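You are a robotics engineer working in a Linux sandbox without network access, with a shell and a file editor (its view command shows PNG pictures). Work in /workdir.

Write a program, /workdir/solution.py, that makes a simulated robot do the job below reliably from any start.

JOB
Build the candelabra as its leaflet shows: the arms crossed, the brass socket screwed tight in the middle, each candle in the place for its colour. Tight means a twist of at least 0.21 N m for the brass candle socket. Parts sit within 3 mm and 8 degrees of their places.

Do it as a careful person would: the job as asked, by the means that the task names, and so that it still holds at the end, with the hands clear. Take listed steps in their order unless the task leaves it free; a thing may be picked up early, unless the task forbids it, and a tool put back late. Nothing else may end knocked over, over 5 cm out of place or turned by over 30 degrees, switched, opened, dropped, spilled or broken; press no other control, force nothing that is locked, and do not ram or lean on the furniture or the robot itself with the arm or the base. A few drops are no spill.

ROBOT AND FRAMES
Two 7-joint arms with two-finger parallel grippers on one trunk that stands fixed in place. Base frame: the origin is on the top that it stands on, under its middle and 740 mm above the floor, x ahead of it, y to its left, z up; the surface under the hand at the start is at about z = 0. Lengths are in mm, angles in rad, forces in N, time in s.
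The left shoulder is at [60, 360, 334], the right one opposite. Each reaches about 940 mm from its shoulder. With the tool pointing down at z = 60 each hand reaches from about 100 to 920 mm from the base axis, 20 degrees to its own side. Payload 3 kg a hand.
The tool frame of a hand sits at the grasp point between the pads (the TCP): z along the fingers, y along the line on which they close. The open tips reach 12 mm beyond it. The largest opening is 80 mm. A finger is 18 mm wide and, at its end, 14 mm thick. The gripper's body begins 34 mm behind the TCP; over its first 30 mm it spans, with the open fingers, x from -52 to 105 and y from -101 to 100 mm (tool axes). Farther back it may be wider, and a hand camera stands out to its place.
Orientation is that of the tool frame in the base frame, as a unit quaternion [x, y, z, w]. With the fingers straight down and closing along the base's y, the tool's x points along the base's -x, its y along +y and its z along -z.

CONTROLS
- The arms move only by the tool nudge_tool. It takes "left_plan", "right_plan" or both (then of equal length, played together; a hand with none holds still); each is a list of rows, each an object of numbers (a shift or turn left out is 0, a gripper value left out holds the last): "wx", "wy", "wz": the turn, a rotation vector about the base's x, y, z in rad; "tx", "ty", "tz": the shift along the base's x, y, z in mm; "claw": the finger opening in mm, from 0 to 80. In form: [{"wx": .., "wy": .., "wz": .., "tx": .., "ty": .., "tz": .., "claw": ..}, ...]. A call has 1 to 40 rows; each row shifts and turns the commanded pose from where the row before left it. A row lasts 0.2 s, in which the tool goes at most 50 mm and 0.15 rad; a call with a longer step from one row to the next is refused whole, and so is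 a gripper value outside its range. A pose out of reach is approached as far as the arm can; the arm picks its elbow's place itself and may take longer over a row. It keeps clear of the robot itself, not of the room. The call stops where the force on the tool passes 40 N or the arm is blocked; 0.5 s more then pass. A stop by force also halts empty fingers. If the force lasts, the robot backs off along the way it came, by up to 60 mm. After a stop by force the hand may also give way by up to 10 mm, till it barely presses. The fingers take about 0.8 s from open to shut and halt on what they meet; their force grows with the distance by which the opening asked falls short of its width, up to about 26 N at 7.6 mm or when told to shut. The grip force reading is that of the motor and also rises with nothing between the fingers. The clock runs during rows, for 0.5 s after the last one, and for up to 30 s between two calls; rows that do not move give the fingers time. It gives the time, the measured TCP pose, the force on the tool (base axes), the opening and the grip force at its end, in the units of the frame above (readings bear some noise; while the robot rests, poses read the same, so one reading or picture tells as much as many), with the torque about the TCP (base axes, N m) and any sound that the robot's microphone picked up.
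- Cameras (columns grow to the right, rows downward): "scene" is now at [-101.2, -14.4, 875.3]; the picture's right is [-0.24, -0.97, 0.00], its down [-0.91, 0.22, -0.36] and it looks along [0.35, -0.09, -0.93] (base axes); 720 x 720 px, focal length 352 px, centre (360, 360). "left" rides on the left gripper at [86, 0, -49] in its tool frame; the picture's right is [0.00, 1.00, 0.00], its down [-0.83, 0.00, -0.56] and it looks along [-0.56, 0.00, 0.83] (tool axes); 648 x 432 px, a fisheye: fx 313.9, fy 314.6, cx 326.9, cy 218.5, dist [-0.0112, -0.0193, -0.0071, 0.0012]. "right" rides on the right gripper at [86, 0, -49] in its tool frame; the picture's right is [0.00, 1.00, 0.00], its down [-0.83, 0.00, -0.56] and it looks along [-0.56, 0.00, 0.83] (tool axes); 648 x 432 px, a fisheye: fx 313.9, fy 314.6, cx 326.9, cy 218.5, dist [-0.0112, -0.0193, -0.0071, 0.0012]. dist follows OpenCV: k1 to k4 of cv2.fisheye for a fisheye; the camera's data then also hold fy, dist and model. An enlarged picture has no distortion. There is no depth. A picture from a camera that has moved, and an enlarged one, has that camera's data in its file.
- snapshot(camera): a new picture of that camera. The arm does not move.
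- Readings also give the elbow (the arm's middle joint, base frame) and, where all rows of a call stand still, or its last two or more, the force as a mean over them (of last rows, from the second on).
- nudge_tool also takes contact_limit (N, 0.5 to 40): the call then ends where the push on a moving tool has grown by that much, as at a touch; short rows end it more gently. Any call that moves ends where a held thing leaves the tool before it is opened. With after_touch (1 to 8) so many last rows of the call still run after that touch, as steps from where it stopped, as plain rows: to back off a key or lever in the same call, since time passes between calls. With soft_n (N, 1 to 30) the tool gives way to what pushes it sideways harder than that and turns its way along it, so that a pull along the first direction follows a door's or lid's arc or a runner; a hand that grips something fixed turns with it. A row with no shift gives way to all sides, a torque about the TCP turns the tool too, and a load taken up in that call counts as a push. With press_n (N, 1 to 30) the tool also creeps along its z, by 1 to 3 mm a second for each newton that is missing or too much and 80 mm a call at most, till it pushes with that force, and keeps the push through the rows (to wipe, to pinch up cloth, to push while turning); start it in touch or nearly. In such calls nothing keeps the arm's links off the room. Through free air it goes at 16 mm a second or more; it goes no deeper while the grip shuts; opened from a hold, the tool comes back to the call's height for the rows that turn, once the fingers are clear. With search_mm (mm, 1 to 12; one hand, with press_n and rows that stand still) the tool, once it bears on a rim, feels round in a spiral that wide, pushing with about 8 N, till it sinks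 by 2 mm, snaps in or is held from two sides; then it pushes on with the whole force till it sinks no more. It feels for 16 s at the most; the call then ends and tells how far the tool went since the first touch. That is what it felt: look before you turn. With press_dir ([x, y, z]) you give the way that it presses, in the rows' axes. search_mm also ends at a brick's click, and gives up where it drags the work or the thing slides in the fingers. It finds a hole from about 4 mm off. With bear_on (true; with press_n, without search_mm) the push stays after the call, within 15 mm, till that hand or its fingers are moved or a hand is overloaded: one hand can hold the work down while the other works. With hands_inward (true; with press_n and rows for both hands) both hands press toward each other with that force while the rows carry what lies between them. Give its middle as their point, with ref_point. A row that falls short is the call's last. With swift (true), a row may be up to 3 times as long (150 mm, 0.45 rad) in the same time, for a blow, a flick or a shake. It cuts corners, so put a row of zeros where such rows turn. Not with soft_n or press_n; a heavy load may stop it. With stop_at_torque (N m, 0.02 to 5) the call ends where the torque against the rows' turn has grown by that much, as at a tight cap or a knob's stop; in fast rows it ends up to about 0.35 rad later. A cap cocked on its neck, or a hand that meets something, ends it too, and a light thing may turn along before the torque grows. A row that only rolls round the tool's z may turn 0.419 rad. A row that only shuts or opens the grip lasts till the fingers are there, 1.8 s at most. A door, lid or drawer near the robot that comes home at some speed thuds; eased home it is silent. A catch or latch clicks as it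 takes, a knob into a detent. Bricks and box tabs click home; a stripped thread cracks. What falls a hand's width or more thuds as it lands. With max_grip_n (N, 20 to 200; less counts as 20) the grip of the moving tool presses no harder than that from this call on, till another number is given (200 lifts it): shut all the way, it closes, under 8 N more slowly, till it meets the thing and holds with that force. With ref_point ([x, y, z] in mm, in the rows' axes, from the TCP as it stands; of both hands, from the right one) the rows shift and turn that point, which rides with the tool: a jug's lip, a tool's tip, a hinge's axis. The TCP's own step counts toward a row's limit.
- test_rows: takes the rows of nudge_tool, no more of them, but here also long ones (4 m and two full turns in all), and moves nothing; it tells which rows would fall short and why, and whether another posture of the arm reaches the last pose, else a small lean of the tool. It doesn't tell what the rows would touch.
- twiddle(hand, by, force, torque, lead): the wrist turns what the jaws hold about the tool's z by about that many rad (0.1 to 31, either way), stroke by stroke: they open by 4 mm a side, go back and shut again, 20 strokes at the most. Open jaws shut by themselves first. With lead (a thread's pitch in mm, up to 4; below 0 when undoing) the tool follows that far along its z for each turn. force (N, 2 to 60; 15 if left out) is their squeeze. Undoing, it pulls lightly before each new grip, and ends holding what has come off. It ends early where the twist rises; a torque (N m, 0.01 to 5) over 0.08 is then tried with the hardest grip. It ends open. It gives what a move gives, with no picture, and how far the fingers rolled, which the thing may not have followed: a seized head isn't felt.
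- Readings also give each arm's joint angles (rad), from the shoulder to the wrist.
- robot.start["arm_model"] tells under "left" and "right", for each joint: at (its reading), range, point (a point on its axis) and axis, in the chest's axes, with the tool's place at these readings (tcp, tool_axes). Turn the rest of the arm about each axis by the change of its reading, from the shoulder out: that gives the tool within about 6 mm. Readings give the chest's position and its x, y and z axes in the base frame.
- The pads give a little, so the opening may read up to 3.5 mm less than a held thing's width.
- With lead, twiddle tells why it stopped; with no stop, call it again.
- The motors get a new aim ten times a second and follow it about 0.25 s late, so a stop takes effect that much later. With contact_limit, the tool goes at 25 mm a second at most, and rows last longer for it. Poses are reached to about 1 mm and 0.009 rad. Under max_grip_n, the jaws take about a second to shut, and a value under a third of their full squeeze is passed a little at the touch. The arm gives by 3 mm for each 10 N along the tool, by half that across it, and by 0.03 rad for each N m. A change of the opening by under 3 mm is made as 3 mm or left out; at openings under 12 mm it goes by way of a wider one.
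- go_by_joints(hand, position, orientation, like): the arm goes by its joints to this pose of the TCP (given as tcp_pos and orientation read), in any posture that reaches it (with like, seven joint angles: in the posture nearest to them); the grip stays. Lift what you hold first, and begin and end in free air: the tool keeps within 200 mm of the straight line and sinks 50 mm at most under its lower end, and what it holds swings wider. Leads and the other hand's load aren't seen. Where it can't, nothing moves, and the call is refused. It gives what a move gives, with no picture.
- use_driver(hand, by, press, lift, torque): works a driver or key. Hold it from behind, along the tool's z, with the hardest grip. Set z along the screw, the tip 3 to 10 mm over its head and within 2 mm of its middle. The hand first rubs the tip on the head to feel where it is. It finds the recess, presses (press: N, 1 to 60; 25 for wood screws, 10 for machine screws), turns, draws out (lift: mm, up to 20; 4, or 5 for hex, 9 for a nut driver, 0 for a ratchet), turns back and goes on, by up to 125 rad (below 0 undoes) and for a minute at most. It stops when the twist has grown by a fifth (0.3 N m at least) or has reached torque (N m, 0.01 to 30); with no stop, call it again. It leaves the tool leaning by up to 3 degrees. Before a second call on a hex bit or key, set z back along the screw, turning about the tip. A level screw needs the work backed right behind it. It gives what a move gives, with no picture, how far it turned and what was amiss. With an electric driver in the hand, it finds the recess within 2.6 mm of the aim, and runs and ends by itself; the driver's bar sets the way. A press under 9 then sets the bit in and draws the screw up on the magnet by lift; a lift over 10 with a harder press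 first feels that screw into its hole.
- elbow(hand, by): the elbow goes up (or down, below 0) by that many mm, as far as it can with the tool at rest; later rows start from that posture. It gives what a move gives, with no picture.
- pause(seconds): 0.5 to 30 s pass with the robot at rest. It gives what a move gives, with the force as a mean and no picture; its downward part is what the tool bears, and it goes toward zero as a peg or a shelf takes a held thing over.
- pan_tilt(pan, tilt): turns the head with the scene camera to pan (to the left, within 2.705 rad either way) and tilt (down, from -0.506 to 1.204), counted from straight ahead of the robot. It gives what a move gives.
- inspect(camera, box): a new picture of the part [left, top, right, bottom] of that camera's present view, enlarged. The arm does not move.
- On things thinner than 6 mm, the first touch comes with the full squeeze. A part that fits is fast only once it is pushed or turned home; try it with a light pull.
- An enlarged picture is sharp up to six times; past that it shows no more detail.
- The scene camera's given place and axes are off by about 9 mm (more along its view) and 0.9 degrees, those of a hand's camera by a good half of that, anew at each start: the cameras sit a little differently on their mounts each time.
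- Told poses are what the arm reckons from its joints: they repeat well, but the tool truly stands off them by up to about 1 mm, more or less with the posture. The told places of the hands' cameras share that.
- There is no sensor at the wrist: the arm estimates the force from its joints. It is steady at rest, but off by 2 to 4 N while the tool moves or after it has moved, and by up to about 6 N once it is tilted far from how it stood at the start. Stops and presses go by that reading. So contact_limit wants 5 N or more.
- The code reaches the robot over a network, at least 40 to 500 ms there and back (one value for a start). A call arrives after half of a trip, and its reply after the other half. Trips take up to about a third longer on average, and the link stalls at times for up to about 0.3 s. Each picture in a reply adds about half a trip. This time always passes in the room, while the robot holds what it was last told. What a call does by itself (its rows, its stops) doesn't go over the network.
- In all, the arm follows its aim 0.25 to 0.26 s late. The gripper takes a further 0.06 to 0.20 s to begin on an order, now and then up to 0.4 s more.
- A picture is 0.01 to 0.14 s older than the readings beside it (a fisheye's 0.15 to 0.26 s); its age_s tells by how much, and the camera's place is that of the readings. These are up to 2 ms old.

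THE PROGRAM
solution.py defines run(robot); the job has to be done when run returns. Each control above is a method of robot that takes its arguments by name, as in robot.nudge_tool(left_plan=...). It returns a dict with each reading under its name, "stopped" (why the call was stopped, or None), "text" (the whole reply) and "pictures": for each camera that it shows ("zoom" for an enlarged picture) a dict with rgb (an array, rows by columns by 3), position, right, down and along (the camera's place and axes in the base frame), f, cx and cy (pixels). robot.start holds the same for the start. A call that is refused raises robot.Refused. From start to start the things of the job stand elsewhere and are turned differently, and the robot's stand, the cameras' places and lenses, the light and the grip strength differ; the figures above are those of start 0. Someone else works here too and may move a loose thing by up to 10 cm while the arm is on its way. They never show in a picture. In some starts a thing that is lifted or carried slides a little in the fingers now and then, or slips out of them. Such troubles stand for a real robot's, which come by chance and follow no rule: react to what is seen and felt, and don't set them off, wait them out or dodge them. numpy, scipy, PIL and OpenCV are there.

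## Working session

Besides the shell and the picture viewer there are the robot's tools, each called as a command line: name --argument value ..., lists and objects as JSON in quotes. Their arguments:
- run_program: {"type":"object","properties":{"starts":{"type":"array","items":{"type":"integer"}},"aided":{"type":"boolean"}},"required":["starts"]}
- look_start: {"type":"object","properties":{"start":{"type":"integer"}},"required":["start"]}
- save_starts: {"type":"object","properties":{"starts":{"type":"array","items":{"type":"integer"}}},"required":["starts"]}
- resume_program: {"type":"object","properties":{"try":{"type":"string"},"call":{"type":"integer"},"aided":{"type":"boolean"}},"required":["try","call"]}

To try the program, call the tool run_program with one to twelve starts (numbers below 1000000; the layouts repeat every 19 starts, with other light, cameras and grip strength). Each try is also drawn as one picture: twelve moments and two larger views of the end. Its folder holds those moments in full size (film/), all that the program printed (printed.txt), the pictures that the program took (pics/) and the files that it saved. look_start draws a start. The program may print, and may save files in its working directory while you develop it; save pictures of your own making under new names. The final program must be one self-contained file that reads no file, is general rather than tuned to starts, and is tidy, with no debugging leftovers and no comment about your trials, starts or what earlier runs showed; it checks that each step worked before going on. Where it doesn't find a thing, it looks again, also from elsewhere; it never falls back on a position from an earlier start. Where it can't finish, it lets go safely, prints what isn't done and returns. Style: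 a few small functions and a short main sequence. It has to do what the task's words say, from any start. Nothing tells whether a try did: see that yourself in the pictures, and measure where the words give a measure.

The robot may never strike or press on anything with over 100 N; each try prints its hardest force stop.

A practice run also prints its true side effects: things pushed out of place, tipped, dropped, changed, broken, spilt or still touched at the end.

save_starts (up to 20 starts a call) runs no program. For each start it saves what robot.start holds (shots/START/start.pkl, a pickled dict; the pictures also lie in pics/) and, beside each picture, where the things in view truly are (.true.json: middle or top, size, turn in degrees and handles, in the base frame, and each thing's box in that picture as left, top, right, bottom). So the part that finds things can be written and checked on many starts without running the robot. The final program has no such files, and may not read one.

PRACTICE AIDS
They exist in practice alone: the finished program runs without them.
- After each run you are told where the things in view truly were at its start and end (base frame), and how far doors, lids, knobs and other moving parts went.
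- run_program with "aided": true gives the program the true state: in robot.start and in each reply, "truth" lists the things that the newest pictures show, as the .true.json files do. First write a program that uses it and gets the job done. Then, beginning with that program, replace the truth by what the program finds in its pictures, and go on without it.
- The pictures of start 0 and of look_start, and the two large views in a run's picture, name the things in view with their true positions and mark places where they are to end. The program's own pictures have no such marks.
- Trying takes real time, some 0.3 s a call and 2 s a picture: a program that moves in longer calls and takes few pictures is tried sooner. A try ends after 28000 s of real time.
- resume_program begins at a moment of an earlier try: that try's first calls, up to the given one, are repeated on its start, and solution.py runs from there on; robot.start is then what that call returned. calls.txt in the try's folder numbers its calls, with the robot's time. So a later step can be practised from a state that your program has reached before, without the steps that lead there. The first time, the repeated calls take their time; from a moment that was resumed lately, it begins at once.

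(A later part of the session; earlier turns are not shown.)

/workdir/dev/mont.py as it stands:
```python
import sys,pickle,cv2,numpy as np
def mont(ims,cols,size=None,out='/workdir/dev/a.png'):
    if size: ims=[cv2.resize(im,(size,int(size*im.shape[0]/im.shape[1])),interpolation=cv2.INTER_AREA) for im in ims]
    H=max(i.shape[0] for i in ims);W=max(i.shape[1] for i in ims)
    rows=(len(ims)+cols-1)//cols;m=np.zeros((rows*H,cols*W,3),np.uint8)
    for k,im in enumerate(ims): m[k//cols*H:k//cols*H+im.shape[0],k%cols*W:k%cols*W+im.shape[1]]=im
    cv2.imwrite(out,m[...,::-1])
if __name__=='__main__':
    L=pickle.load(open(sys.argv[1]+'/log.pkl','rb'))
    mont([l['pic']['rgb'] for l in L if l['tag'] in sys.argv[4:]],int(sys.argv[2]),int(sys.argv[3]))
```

run_program --starts '[0,5]'

```text
start 0: the program ran to its end; ended at 197 s after 146 calls; force stops 0; side effects: none; picture: runs/012_start0/film.png
truly, at the start (base frame, mm): candelabra foot middle [365.0, -228.0, 67.0], turned -72.0 degrees; long wooden bead middle [294.0, 277.0, 17.0], turned -40.0 degrees; long candle arm middle [254.0, 0.0, 13.0], turned -6.0 degrees; round wooden bead middle [251.0, -154.0, 13.0], turned 72.0 degrees; short candle arm middle [567.0, 180.0, 13.0], turned -128.0 degrees; brass collar middle [514.0, -45.0, 6.0], turned -167.0 degrees; drip pan middle [179.0, -148.0, 5.0], turned 23.0 degrees; drip pan middle [204.0, -335.0, 5.0], turned 81.0 degrees; silver candle socket middle [576.0, -143.0, 20.0], turned 11.0 degrees; drip pan middle [285.0, -600.0, 5.0], turned 72.0 degrees; silver candle socket middle [429.0, -392.0, 20.0], turned -42.0 degrees; silver candle socket middle [331.0, -403.0, 20.0], turned 121.0 degrees; drip pan middle [177.0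, -228.0, 5.0], turned -89.0 degrees; red dinner candle middle [452.0, 149.0, 50.0], turned -97.0 degrees; cream dinner candle middle [464.0, 240.0, 50.0], turned -97.0 degrees; cream dinner candle middle [446.0, 104.0, 50.0], turned -97.0 degrees
truly, at the end (base frame, mm): candelabra foot middle [365.0, -228.0, 67.0], turned -72.0 degrees; long wooden bead middle [366.0, -228.0, 47.0], turned -97.0 degrees; long candle arm middle [251.0, 1.0, 13.0], turned -5.0 degrees; round wooden bead middle [251.0, -154.0, 13.0], turned 72.0 degrees; short candle arm middle [567.0, 180.0, 13.0], turned -128.0 degrees; brass collar middle [514.0, -45.0, 6.0], turned -167.0 degrees; drip pan middle [179.0, -148.0, 5.0], turned 23.0 degrees; drip pan middle [204.0, -335.0, 5.0], turned 81.0 degrees; silver candle socket middle [576.0, -143.0, 20.0], turned 11.0 degrees; drip pan middle [285.0, -600.0, 5.0], turned 72.0 degrees; silver candle socket middle [429.0, -392.0, 20.0], turned -42.0 degrees; drip pan middle [86.0, -488.0, 5.0], turned 18.0 degrees; silver candle socket middle [331.0, -403.0, 20.0], turned 121.0 degrees; drip pan middle [177.0, -228.0, 5.0], turned -89.0 degrees; silver candle socket middle [220.0, -441.0, 20.0], turned 13.0 degrees; red dinner candle middle [452.0, 149.0, 50.0], turned -97.0 degrees
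                   ~~~~~~^^^^^^^^^^^^^^^^
  File "/workdir/src/h_work.py", line 89, in put_on
    place = measure_peg(cell, hand, seat, move.goal)
  File "/workdir/src/h_work.py", line 63, in measure_peg
    measure_hold(hand, hand.look(carry(hand.tool @ hand.hold, (0, 0, hand.part.kind.height / 2)), 34))
    ~~~~~~~~~~~~^^^^^^^^^^^^^^^^^^^^^^^^^^^^^^^^^^^^^^^^^^^^^^^^^^^^^^^^^^^^^^^^^^^^^^^^^^^^^^^^^^^^^^
  File "/workdir/src/h_work.py", line 46, in measure_hold
    raise Setback('the %s does not sit well in the fingers' % kind.name)
sol.Setback: the long arm does not sit well in the fingers

start 5: the program ran to its end; ended at 251 s after 137 calls; force stops 0; side effects: cb long is still touched; picture: runs/012_start5/film.png
truly, at the start (base frame, mm): candelabra foot middle [310.0, -223.0, 67.0], turned 175.0 degrees; long wooden bead middle [397.0, -42.0, 17.0], turned -47.0 degrees; long candle arm middle [204.0, 241.0, 13.0], turned 68.0 degrees; round wooden bead middle [287.0, 18.0, 13.0], turned 27.0 degrees; short candle arm middle [335.0, 203.0, 13.0], turned -89.0 degrees; brass collar middle [536.0, 255.0, 6.0], turned -158.0 degrees; drip pan middle [204.0, 23.0, 5.0], turned 132.0 degrees; drip pan middle [338.0, -337.0, 5.0], turned -38.0 degrees; silver candle socket middle [191.0, -224.0, 20.0], turned 36.0 degrees; drip pan middle [316.0, -493.0, 5.0], turned 88.0 degrees; silver candle socket middle [439.0, -282.0, 20.0], turned 134.0 degrees; drip pan middle [497.0, -77.0, 5.0], turned -148.0 degrees; silver candle socket middle [466.0, -368.0, 20.0], turned -91.0 degrees; drip pan middle [222.0, -62.0, 5.0], turned 103.0 degrees; silver candle socket middle [347.0, -564.0, 20.0], turned 95.0 degrees; red dinner candle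 middle [464.0, 109.0, 50.0], turned -82.0 degrees
truly, at the end (base frame, mm): candelabra foot middle [310.0, -223.0, 67.0], turned 175.0 degrees; long wooden bead middle [309.0, -223.0, 47.0], turned -103.0 degrees; long candle arm middle [204.0, 241.0, 57.0], turned 68.0 degrees; round wooden bead middle [287.0, 18.0, 13.0], turned 27.0 degrees; short candle arm middle [335.0, 203.0, 13.0], turned -89.0 degrees; brass collar middle [536.0, 255.0, 6.0], turned -158.0 degrees; drip pan middle [204.0, 23.0, 5.0], turned 132.0 degrees; drip pan middle [338.0, -337.0, 5.0], turned -38.0 degrees; silver candle socket middle [191.0, -224.0, 20.0], turned 36.0 degrees; drip pan middle [316.0, -493.0, 5.0], turned 88.0 degrees; silver candle socket middle [439.0, -282.0, 20.0], turned 134.0 degrees; drip pan middle [497.0, -77.0, 5.0], turned -148.0 degrees; silver candle socket middle [466.0, -368.0, 20.0], turned -91.0 degrees; drip pan middle [222.0, -62.0, 5.0], turned 103.0 degrees; silver candle socket middle [347.0, -564.0, 20.0], turned 95.0 degrees; red dinner candle middle [464.0, 109.0, 50.0], turned -82.0 degrees
y", line 56, in travel
    mover.swing(way[n - 1], way[n], tool if n == len(way) - 1 else None)
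    ~~~~~~~~~~~^^^^^^^^^^^^^^^^^^^^^^^^^^^^^^^^^^^^^^^^^^^^^^^^^^^^^^^^^
  File "/workdir/src/e_hand.py", line 55, in swing
    reply = self.call('go_by_joints', hand=self.side, position=goal[:3, 3].tolist(), like=end.tolist(),
                      orientation=Rotation.from_matrix(goal[:3, :3]).as_quat().tolist())
  File "/workdir/src/e_hand.py", line 26, in call
    raise Setback('%s was refused: %s' % (control, refusal))
sol.Setback: go_by_joints was refused: it found no way there; nothing moved
```

```bash
cd /workdir; sed -i 's/ right joints allow.*//; s/ left joints allow.*//' runs/012*/log.txt; grep -vE "pause|go_by|calibrate|PART" runs/012_start0/log.txt | cut -c1-170 | head -90
```

```text
   1    1.6| nudge r rows=5 by=[-152.5    0.   106.9    0.     0.     0. ] -> [439.9, -301.1, 400.1] F [-0.7, -0.7, 1.6] T [0.17, 0.06, 0.1] gap 79.9 0.0  
   2    2.7| nudge l rows=3 by=[-82.3   0.   60.4   0.    0.    0. ] -> [439.5, 184.6, 400.1] F [2.6, 0.0, -1.4] T [-0.04, 0.34, -0.09] gap 79.9 0.0  
   6    7.8|    fit find_leaflet peg pic 6 [ 514.1  -421.75    0.47] yaw -0.008 lean 0.006 moved [154.1   58.25   0.47] seen 0.88
   9   10.9|    blob [ 214.4  -450.26] [0.36 0.33 0.31] None
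   9   10.9|    blob [ 283.44 -593.92] [0.35 0.33 0.33] None
   9   10.9|    blob [ 204.46 -331.31] [0.35 0.33 0.32] None
   9   10.9|    blob [ 179.41 -224.75] [0.35 0.33 0.32] None
   9   10.9|    blob [ 181.7  -147.31] [0.35 0.33 0.32] None
   9   10.9|    blob [ 331.34 -408.18] [0.35 0.33 0.32] None
   9   10.9|    blob [ 252.34 -151.77] [0.49 0.29 0.23] None
   9   10.9|    blob [259.36  -3.87] [0.35 0.33 0.33] None
  10   10.9|    blob [ 364.18 -227.98] [0.35 0.33 0.33] ('foot', '[ 367.09 -225.58    0.  ] yaw 0.002 lean 0.000', '0.41')
  11   10.9|    blob [ 437.69 -400.8 ] [0.35 0.33 0.32] ('silver socket', '[ 429.28 -390.88    0.  ] yaw -0.000 lean 0.000', '0.57')
  12   10.9|    blob [513.56 -47.76] [0.42 0.36 0.22] ('brass collar', '[517.62 -43.45   0.  ] yaw -0.000 lean 0.000', '0.65')
  13   10.9|    blob [ 596.04 -136.59] [0.35 0.33 0.32] ('silver socket', '[ 578.38 -141.81    0.  ] yaw -0.000 lean 0.000', '0.64')
  56   68.8|    fit orient_foot peg pic 56 [ 365.24 -227.7     0.1 ] yaw 0.367 lean 0.000 moved [ 0.2  -0.01  0.1 ] seen 0.84
  59   73.2|    fit find_leaflet peg pic 59 [ 511.57 -422.99    2.6 ] yaw -0.000 lean 0.002 moved [151.57  57.01   2.6 ] seen 0.31
  62   77.9|    fit find_leaflet peg pic 62 [455.96 260.19  -0.2 ] yaw -0.126 lean 0.011 moved [ 95.96 560.19  -0.2 ] seen 0.35
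  65   83.5|    fit find_leaflet peg pic 65 [578.29 301.08  -0.09] yaw 0.075 lean 0.010 moved [218.29 421.08  -0.09] seen 0.24
  68   88.5|    fit find_leaflet peg pic 68 [ 480.02 -415.8    -1.7 ] yaw 0.024 lean 0.191 moved [120.02  64.2   -1.7 ] seen 0.36
  74  100.8|    fit find_leaflet peg pic 74 [ 514.52 -422.02   -0.2 ] yaw 0.002 lean 0.002 moved [154.52  57.98  -0.2 ] seen 0.86
  78  104.2|    blob [ 215.73 -451.76] [0.36 0.33 0.31] ('silver socket', '[ 220.19 -440.08    0.  ] yaw -0.000 lean 0.000', '0.59')
  79  104.2|    blob [ 284.5  -594.08] [0.35 0.33 0.33] ('drip pan', '[ 285.71 -599.34    0.  ] yaw 0.001 lean 0.000', '0.73')
  80  104.2|    blob [ 205.56 -334.84] [0.35 0.33 0.32] ('drip pan', '[ 203.98 -334.87    0.  ] yaw -0.000 lean 0.000', '0.80')
  81  104.2|    blob [ 180.14 -229.27] [0.35 0.33 0.32] ('drip pan', '[ 177.27 -227.38    0.  ] yaw 0.000 lean 0.000', '0.82')
  82  104.2|    blob [ 180.83 -150.71] [0.35 0.33 0.32] ('drip pan', '[ 179.24 -147.81    0.  ] yaw 0.000 lean 0.000', '0.80')
  83  104.2|    blob [ 333.46 -411.96] [0.35 0.33 0.32] ('silver socket', '[ 331.26 -401.99    0.  ] yaw -0.000 lean 0.000', '0.65')
  84  104.2|    blob [ 250.81 -154.52] [0.49 0.29 0.22] ('round bead', '[ 250.61 -153.2     0.  ] yaw -0.000 lean 0.000', '0.68')
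  85  104.2|    blob [257.39  -9.49] [0.35 0.33 0.33] ('long arm', '[253.17   0.15  -0.  ] yaw 3.029 lean 0.000', '0.58')
  89  113.5|    blob [  86.54 -487.32] [0.35 0.33 0.32] ('drip pan', '[  86.12 -487.46    0.  ] yaw 0.000 lean 0.000', '0.83')
  93  118.7|    blob [  6.01 -12.91] [0.34 0.33 0.33] None
  94  118.7|    blob [-10.16   6.04] [0.35 0.32 0.33] None
 104  136.1|    blob [292.62 277.11] [0.46 0.3  0.25] ('long bead', '[294.   276.82   0.  ] yaw -0.000 lean 0.000', '0.81')
 105  136.1|    blob [370.74 345.15] [0.45 0.37 0.19] ('brass socket', '[349.46 338.18  15.  ] yaw 0.291 lean 1.571', '0.52')
 106  136.1|    blob [454.93 148.88] [0.41 0.33 0.26] ('rack', '[452.38 149.13   0.  ] yaw 1.441 lean 0.000', '0.67')
 107  136.1|    blob [559.4  179.47] [0.33 0.33 0.33] ('short arm', '[566.95 180.09   0.  ] yaw 0.902 lean 0.000', '0.44')
 107  136.1| mount [  0.33  -4.96   1.74  -5.41  -2.37 -10.15] [ 365.24 -227.7     0.  ] yaw 0.367 lean 0.000
 107  136.1| mount [ 1.82  5.1  -0.5  -0.59 -0.38  4.35] [ 365.24 -227.7     0.  ] yaw 0.367 lean 0.000
 107  136.1| CHECKPOINT 107 long bead
 108  141.6| nudge r rows=1 by=[0 0 0 0 0 0] claw=42.0 -> [370.6, -794.8, 584.3] F [-0.6, 0.4, 2.3] T [0.13, 0.14, 0.14] gap 42.1 0.1  
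 115  153.1|    fit locate LONG_BEAD pic 115 [294.97 277.54  -0.4 ] yaw -0.000 lean 0.000 moved [ 0.97  0.73 -0.4 ] seen 0.73
 116  154.3| nudge r rows=2 by=[  0.97   0.73 -28.4    0.     0.     0.  ] -> [295.5, 278.1, 45.7] F [0.1, -0.5, 0.4] T [0.06, 0.17, 0.17] gap 42.1 0.0  
 117  155.9| nudge r contact_limit=10 rows=5 by=[  0.   0. -22.   0.   0.   0.] -> [295.0, 277.4, 23.1] F [-0.6, -1.5, 1.8] T [0.1, -0.04, 0.2] gap 42.1 0.1  
 118  157.6| nudge r rows=1 by=[0 0 0 0 0 0] claw=0.0 -> [294.6, 277.7, 23.4] F [0.0, -1.3, 0.9] T [0.11, 0.01, 0.21] gap 25.2 25.8  
 119  158.9| nudge r rows=4 by=[ 0.  0. 45.  0.  0.  0.] -> [294.7, 278.2, 68.8] F [0.3, -0.1, 0.3] T [-0.04, 0.11, 0.02] gap 25.2 25.7  
 122  163.1|    fit measure_peg FOOT pic 122 [ 366.23 -227.1    -0.17] yaw 0.359 lean 0.000 moved [ 0.99  0.6  -0.17] seen 0.58
 123  164.9| nudge r rows=5 by=[  0.89   1.   -47.2   -0.    -0.01  -0.  ] -> [365.7, -227.0, 185.6] F [-0.8, 0.3, 0.8] T [0.03, 0.11, 0.12] gap 25.2 26.1  
 124  164.9|    fit measure_hold LONG_BEAD pic 124 [ 365.6  -226.58  161.9 ] yaw -0.940 lean 0.003 moved [-0.42  0.85  0.18] seen 0.71
 125  164.9|    refine measure_peg FOOT [ 366.28 -227.07   -0.39] yaw 0.353 lean 0.001 moved [ 0.05  0.03 -0.22] seen 0.64
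 126  166.8| nudge r rows=4 by=[  0.55  -0.93 -26.07   0.     0.     0.  ] -> [366.6, -227.8, 159.7] F [-0.4, 1.2, 2.3] T [-0.01, 0.03, 0.1] gap 25.2 24.8  
 127  171.9| nudge r contact_limit=7 rows=23 by=[  0.   0. -56.   0.   0.   0.] -> [366.9, -227.7, 104.3] F [-1.1, -0.1, 0.8] T [0.02, -0.1, 0.2] gap 25.2 25.7  
 128  172.9| nudge r rows=1 by=[0 0 0 0 0 0] claw=38.0 -> [366.9, -227.7, 104.3] F [-1.1, -0.2, 0.9] T [0.03, -0.09, 0.18] gap 38.2 0.0  
 129  174.8| nudge r rows=7 by=[ 0.  0. 84.  0.  0.  0.] -> [366.6, -227.6, 188.7] F [-0.1, 0.5, 1.3] T [0.01, 0.07, -0.06] gap 38.2 0.1  
 130  174.8|    fit put_on LONG_BEAD pic 130 [ 366.96 -227.13   29.35] yaw -0.939 lean 0.003 moved [0.61 0.   0.24] seen 0.66
 130  174.8| CHECKPOINT 130 long arm
 131  176.3| nudge l rows=1 by=[0 0 0 0 0 0] claw=44.0 -> [370.9, 794.0, 584.6] F [0.9, -2.5, 1.4] T [0.12, -0.2, -0.03] gap 43.9 0.1  
 137  186.0|    fit locate LONG_ARM pic 137 [252.92   0.56   0.09] yaw 3.028 lean 0.000 moved [-0.25  0.41  0.09] seen 0.63
 138  187.4| nudge l rows=2 by=[ -0.25   0.41 -27.91   0.     0.    -0.  ] -> [252.9, 0.3, 35.4] F [0.7, -0.3, 1.5] T [-0.13, 0.1, -0.03] gap 43.9 0.0  
 139  188.9| nudge l contact_limit=10 rows=5 by=[  0.   0. -22.   0.   0.   0.] -> [252.9, -0.2, 14.3] F [1.3, -0.6, 0.8] T [-0.09, 0.05, -0.11] gap 43.9 0.0  
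 140  190.1| nudge l rows=1 by=[0 0 0 0 0 0] claw=0.0 -> [252.7, -0.0, 13.7] F [1.1, -0.8, 0.5] T [-0.05, 0.01, -0.16] gap 27.0 26.5  
 141  191.7| nudge l rows=4 by=[ 0.  0. 45.  0.  0.  0.] -> [253.6, 0.6, 58.7] F [1.0, 0.2, -0.4] T [-0.12, 0.08, -0.21] gap 0.0 18.7  STOPPED stopped in row 4 (left hand
 144  195.4|    fit measure_peg FOOT pic 144 [ 365.07 -227.63   -0.1 ] yaw 0.337 lean 0.001 moved [-0.17  0.07 -0.1 ] seen 0.58
 145  197.3| nudge l rows=5 by=[ -0.11  -0.53 -47.39  -0.    -0.     0.  ] -> [365.3, -228.7, 175.8] F [1.0, -1.2, 0.8] T [-0.12, 0.1, -0.16] gap 0.0 18.0  
 146  197.3|    fit measure_hold LONG_ARM pic 146 [ 361.14 -227.72  165.55] yaw -2.782 lean 0.083 moved [-3.68  0.38  3.13] seen 0.26
 146  197.3| Traceback (most recent call last):
  File "/workdir/dev/wrap.py", line 53, in run
    try: main(Robot(robot))
         ~~~~^^^^^^^^^^^^^^
  File "solution.py", line 14, in main
    take(cell,move);put_on(cell,move,seat)
                    ~~~~~~^^^^^^^^^^^^^^^^
  File "/workdir/src/h_work.py", line 89, in put_on
    place = measure_peg(cell, hand, seat, move.goal)
  File "/workdir/src/h_work.py", line 63, in measure_peg
    measure_hold(hand, hand.look(carry(hand.tool @ hand.hold, (0, 0, hand.part.kind.height / 2)), 34))
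    ~~~~~~~~~~~~^^^^^^^^^^^^^^^^^^^^^^^^^^^^^^^^^^^^^^^^^^^^^^^^^^^^^^^^^^^^^^^^^^^^^^^^^^^^^^^^^^^^^^
  File "/workdir/src/h_work.py", line 46, in measure_hold
    raise Setback('the %s does not sit well in the fingers' % kind.name)
sol.Setback: the long arm does not sit well in the fingers

 146  197.3| real 306 cpu 31
```

```bash
cd /workdir; grep STOPPED runs/012_start0/log.txt | cut -c130-500; grep -vE "pause|calibrate|PART|blob" runs/012_start5/log.txt | cut -c1-200 | tail -62 | head -52; python - <<'E'
import sys;sys.path.insert(0,'dev')
from mont import mont;import cv2,glob
F=sorted(glob.glob('runs/012_start0/ov/*.jpg'));F=[f for f in F if int(f.split('/')[-1][:4]) in (56,59,115,122,124,125,130,137)]
mont([cv2.imread(f)[...,::-1] for f in F],4,450)
E
```

```text
18.7  STOPPED stopped in row 4 (left hand): the held thing left the tool; the commanded pose is now the measured one
 111  203.3| nudge l rows=2 by=[  2.91  -4.2  -28.52   0.     0.     0.  ] -> [397.4, -41.8, 45.0] F [0.1, -0.5, -0.2] T [0.11, -0.03, 0.1] gap 42.1 0.0  
 112  205.2| nudge l contact_limit=10 rows=5 by=[  0.   0. -22.   0.   0.   0.] -> [397.9, -42.3, 23.3] F [0.4, -0.2, 0.4] T [0.14, 0.06, 0.22] gap 42.1 0.1  
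 113  207.4| nudge l rows=1 by=[0 0 0 0 0 0] claw=0.0 -> [397.9, -42.3, 23.5] F [0.4, -0.2, 0.4] T [0.15, 0.05, 0.25] gap 24.6 39.8  
 114  209.1| nudge l rows=4 by=[ 0.  0. 45.  0.  0.  0.] -> [397.4, -41.6, 68.2] F [-0.5, -0.2, -1.3] T [0.16, -0.11, 0.1] gap 24.6 39.8  
 115  211.4| go_by l position=[309.54, -222.3, 233.0] -> [309.0, -222.2, 233.1] F [0.2, 0.5, -1.1] T [0.03, -0.06, 0.17] gap 24.6 39.9 q [ 1.14  0.36  0.03  1.85 -0.01  0.94  0.19]  
 117  213.2|    fit measure_peg FOOT pic 117 [ 308.76 -222.43   -0.14] yaw 0.031 lean 0.003 moved [-0.78 -0.14 -0.14] seen 0.59
 118  216.1| nudge l rows=5 by=[ -1.08  -0.61 -46.98  -0.    -0.    -0.  ] -> [308.8, -222.7, 186.0] F [0.5, -0.3, -0.8] T [0.07, -0.05, 0.2] gap 24.6 40.0  
 119  216.1|    fit measure_hold LONG_BEAD pic 119 [ 308.11 -223.62  161.89] yaw -0.991 lean 0.002 moved [-0.67 -0.95 -0.15] seen 0.73
 120  216.1|    refine measure_peg FOOT [ 308.68 -222.37    0.15] yaw 0.024 lean 0.004 moved [-0.08  0.06  0.28] seen 0.57
 121  219.7| nudge l rows=4 by=[  1.17   1.24 -25.2   -0.     0.    -0.  ] -> [310.3, -222.0, 161.0] F [-0.3, 0.3, -0.2] T [-0.06, -0.11, 0.34] gap 24.6 39.8  
 122  221.1| nudge l rows=2 by=[-0.67  0.32  0.    0.    0.    0.  ] -> [309.2, -221.9, 161.1] F [0.9, 0.1, 0.4] T [0.0, 0.02, 0.32] gap 24.6 40.2  
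 123  222.4| nudge l rows=2 by=[0.43 0.22 0.   0.   0.   0.  ] -> [309.3, -221.9, 161.1] F [0.9, 0.1, 0.4] T [0.0, 0.01, 0.35] gap 24.6 40.0  
 124  223.9| nudge l rows=2 by=[0.33 0.22 0.   0.   0.   0.  ] -> [310.0, -221.6, 160.9] F [0.3, -0.3, -0.1] T [0.0, -0.03, 0.31] gap 24.6 40.3  
 125  229.6| nudge l contact_limit=7 rows=23 by=[  0.   0. -56.   0.   0.   0.] -> [309.9, -221.1, 106.3] F [3.4, -1.6, 1.1] T [0.03, 0.15, 0.22] gap 24.6 40.1  
 126  230.9| nudge l rows=1 by=[0 0 0 0 0 0] claw=38.0 -> [309.8, -221.0, 105.8] F [0.9, -1.1, 0.1] T [0.21, 0.12, 0.16] gap 37.4 0.0  
 127  233.3| nudge l rows=7 by=[ 0.  0. 84.  0.  0.  0.] -> [309.4, -220.9, 189.6] F [0.3, -0.2, -0.6] T [0.16, 0.01, 0.16] gap 37.4 0.1  
 128  233.3|    fit put_on LONG_BEAD pic 128 [ 309.03 -222.65   28.17] yaw -0.992 lean 0.006 moved [-0.12 -0.44 -1.48] seen 0.57
 128  233.3| CHECKPOINT 128 long arm
 129  235.8| nudge l rows=1 by=[0 0 0 0 0 0] claw=44.0 -> [309.4, -221.0, 189.5] F [0.3, -0.3, -0.6] T [0.15, 0.03, 0.17] gap 43.7 0.0  
 130  240.4| go_by l position=[200.8, 238.36, 64.0] -> [200.8, 239.0, 64.1] F [1.0, -1.2, -0.4] T [0.39, 0.06, 0.12] gap 43.7 0.0 q [ 0.16  0.15  0.82  2.9   2.46 -0.17  0.19]  
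 132  241.9|    fit locate LONG_ARM pic 132 [203.8  240.66  -0.39] yaw 1.187 lean 0.000 moved [ 3.    2.31 -0.39] seen 0.59
 133  244.5| nudge l rows=2 by=[  3.     2.31 -28.39   0.     0.     0.  ] -> [203.7, 240.5, 35.4] F [-0.1, 0.9, -0.2] T [0.07, -0.09, 0.1] gap 43.7 0.1  
 134  246.4| nudge l contact_limit=10 rows=5 by=[  0.   0. -22.   0.   0.   0.] -> [204.2, 240.5, 13.5] F [-0.3, -0.4, 0.2] T [0.23, 0.02, 0.12] gap 43.7 0.0  
 135  248.1| nudge l rows=1 by=[0 0 0 0 0 0] claw=0.0 -> [204.3, 240.5, 13.6] F [0.0, -0.5, 0.4] T [0.21, 0.04, 0.1] gap 26.9 39.6  
 136  249.9| nudge l rows=4 by=[ 0.  0. 45.  0.  0.  0.] -> [204.0, 241.2, 58.5] F [0.6, 0.4, -2.2] T [-0.04, -0.02, 0.04] gap 26.9 40.3  
 137  249.9| go_by_joints left {'position': [203.71, 241.0, 108.35]} REFUSED it found no way there; nothing moved
 137  249.9| Traceback (most recent call last):
  File "/workdir/src/e_hand.py", line 24, in call
    reply = getattr(self.robot, control)(**arguments)
  File "/workdir/dev/wrap.py", line 22, in call
    try: r=getattr(s.r,name)(**k)
           ~~~~~~~~~~~~~~~~~^^^^^
           ~~~~~~~~~~~~^^
Refused: it found no way there; nothing moved

During handling of the above exception, another exception occurred:

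Traceback (most recent call last):
  File "/workdir/dev/wrap.py", line 53, in run
    try: main(Robot(robot))
         ~~~~^^^^^^^^^^^^^^
  File "solution.py", line 14, in main
    take(cell,move);put_on(cell,move,seat)
                    ~~~~~~^^^^^^^^^^^^^^^^
  File "/workdir/src/h_work.py", line 88, in put_on
    travel(cell, hand, move.put, raised(move.goal @ move.grasp, seat.entry - seat.drop + 75))
    ~~~~~~^^^^^^^^^^^^^^^^^^^^^^^^^^^^^^^^^^^^^^^^^^^^^^^^^^^^^^^^^^^^^^^^^^^^^^^^^^^^^^^^^^^
  File "/workdir/src/g_cell.py", line 56, in travel
```

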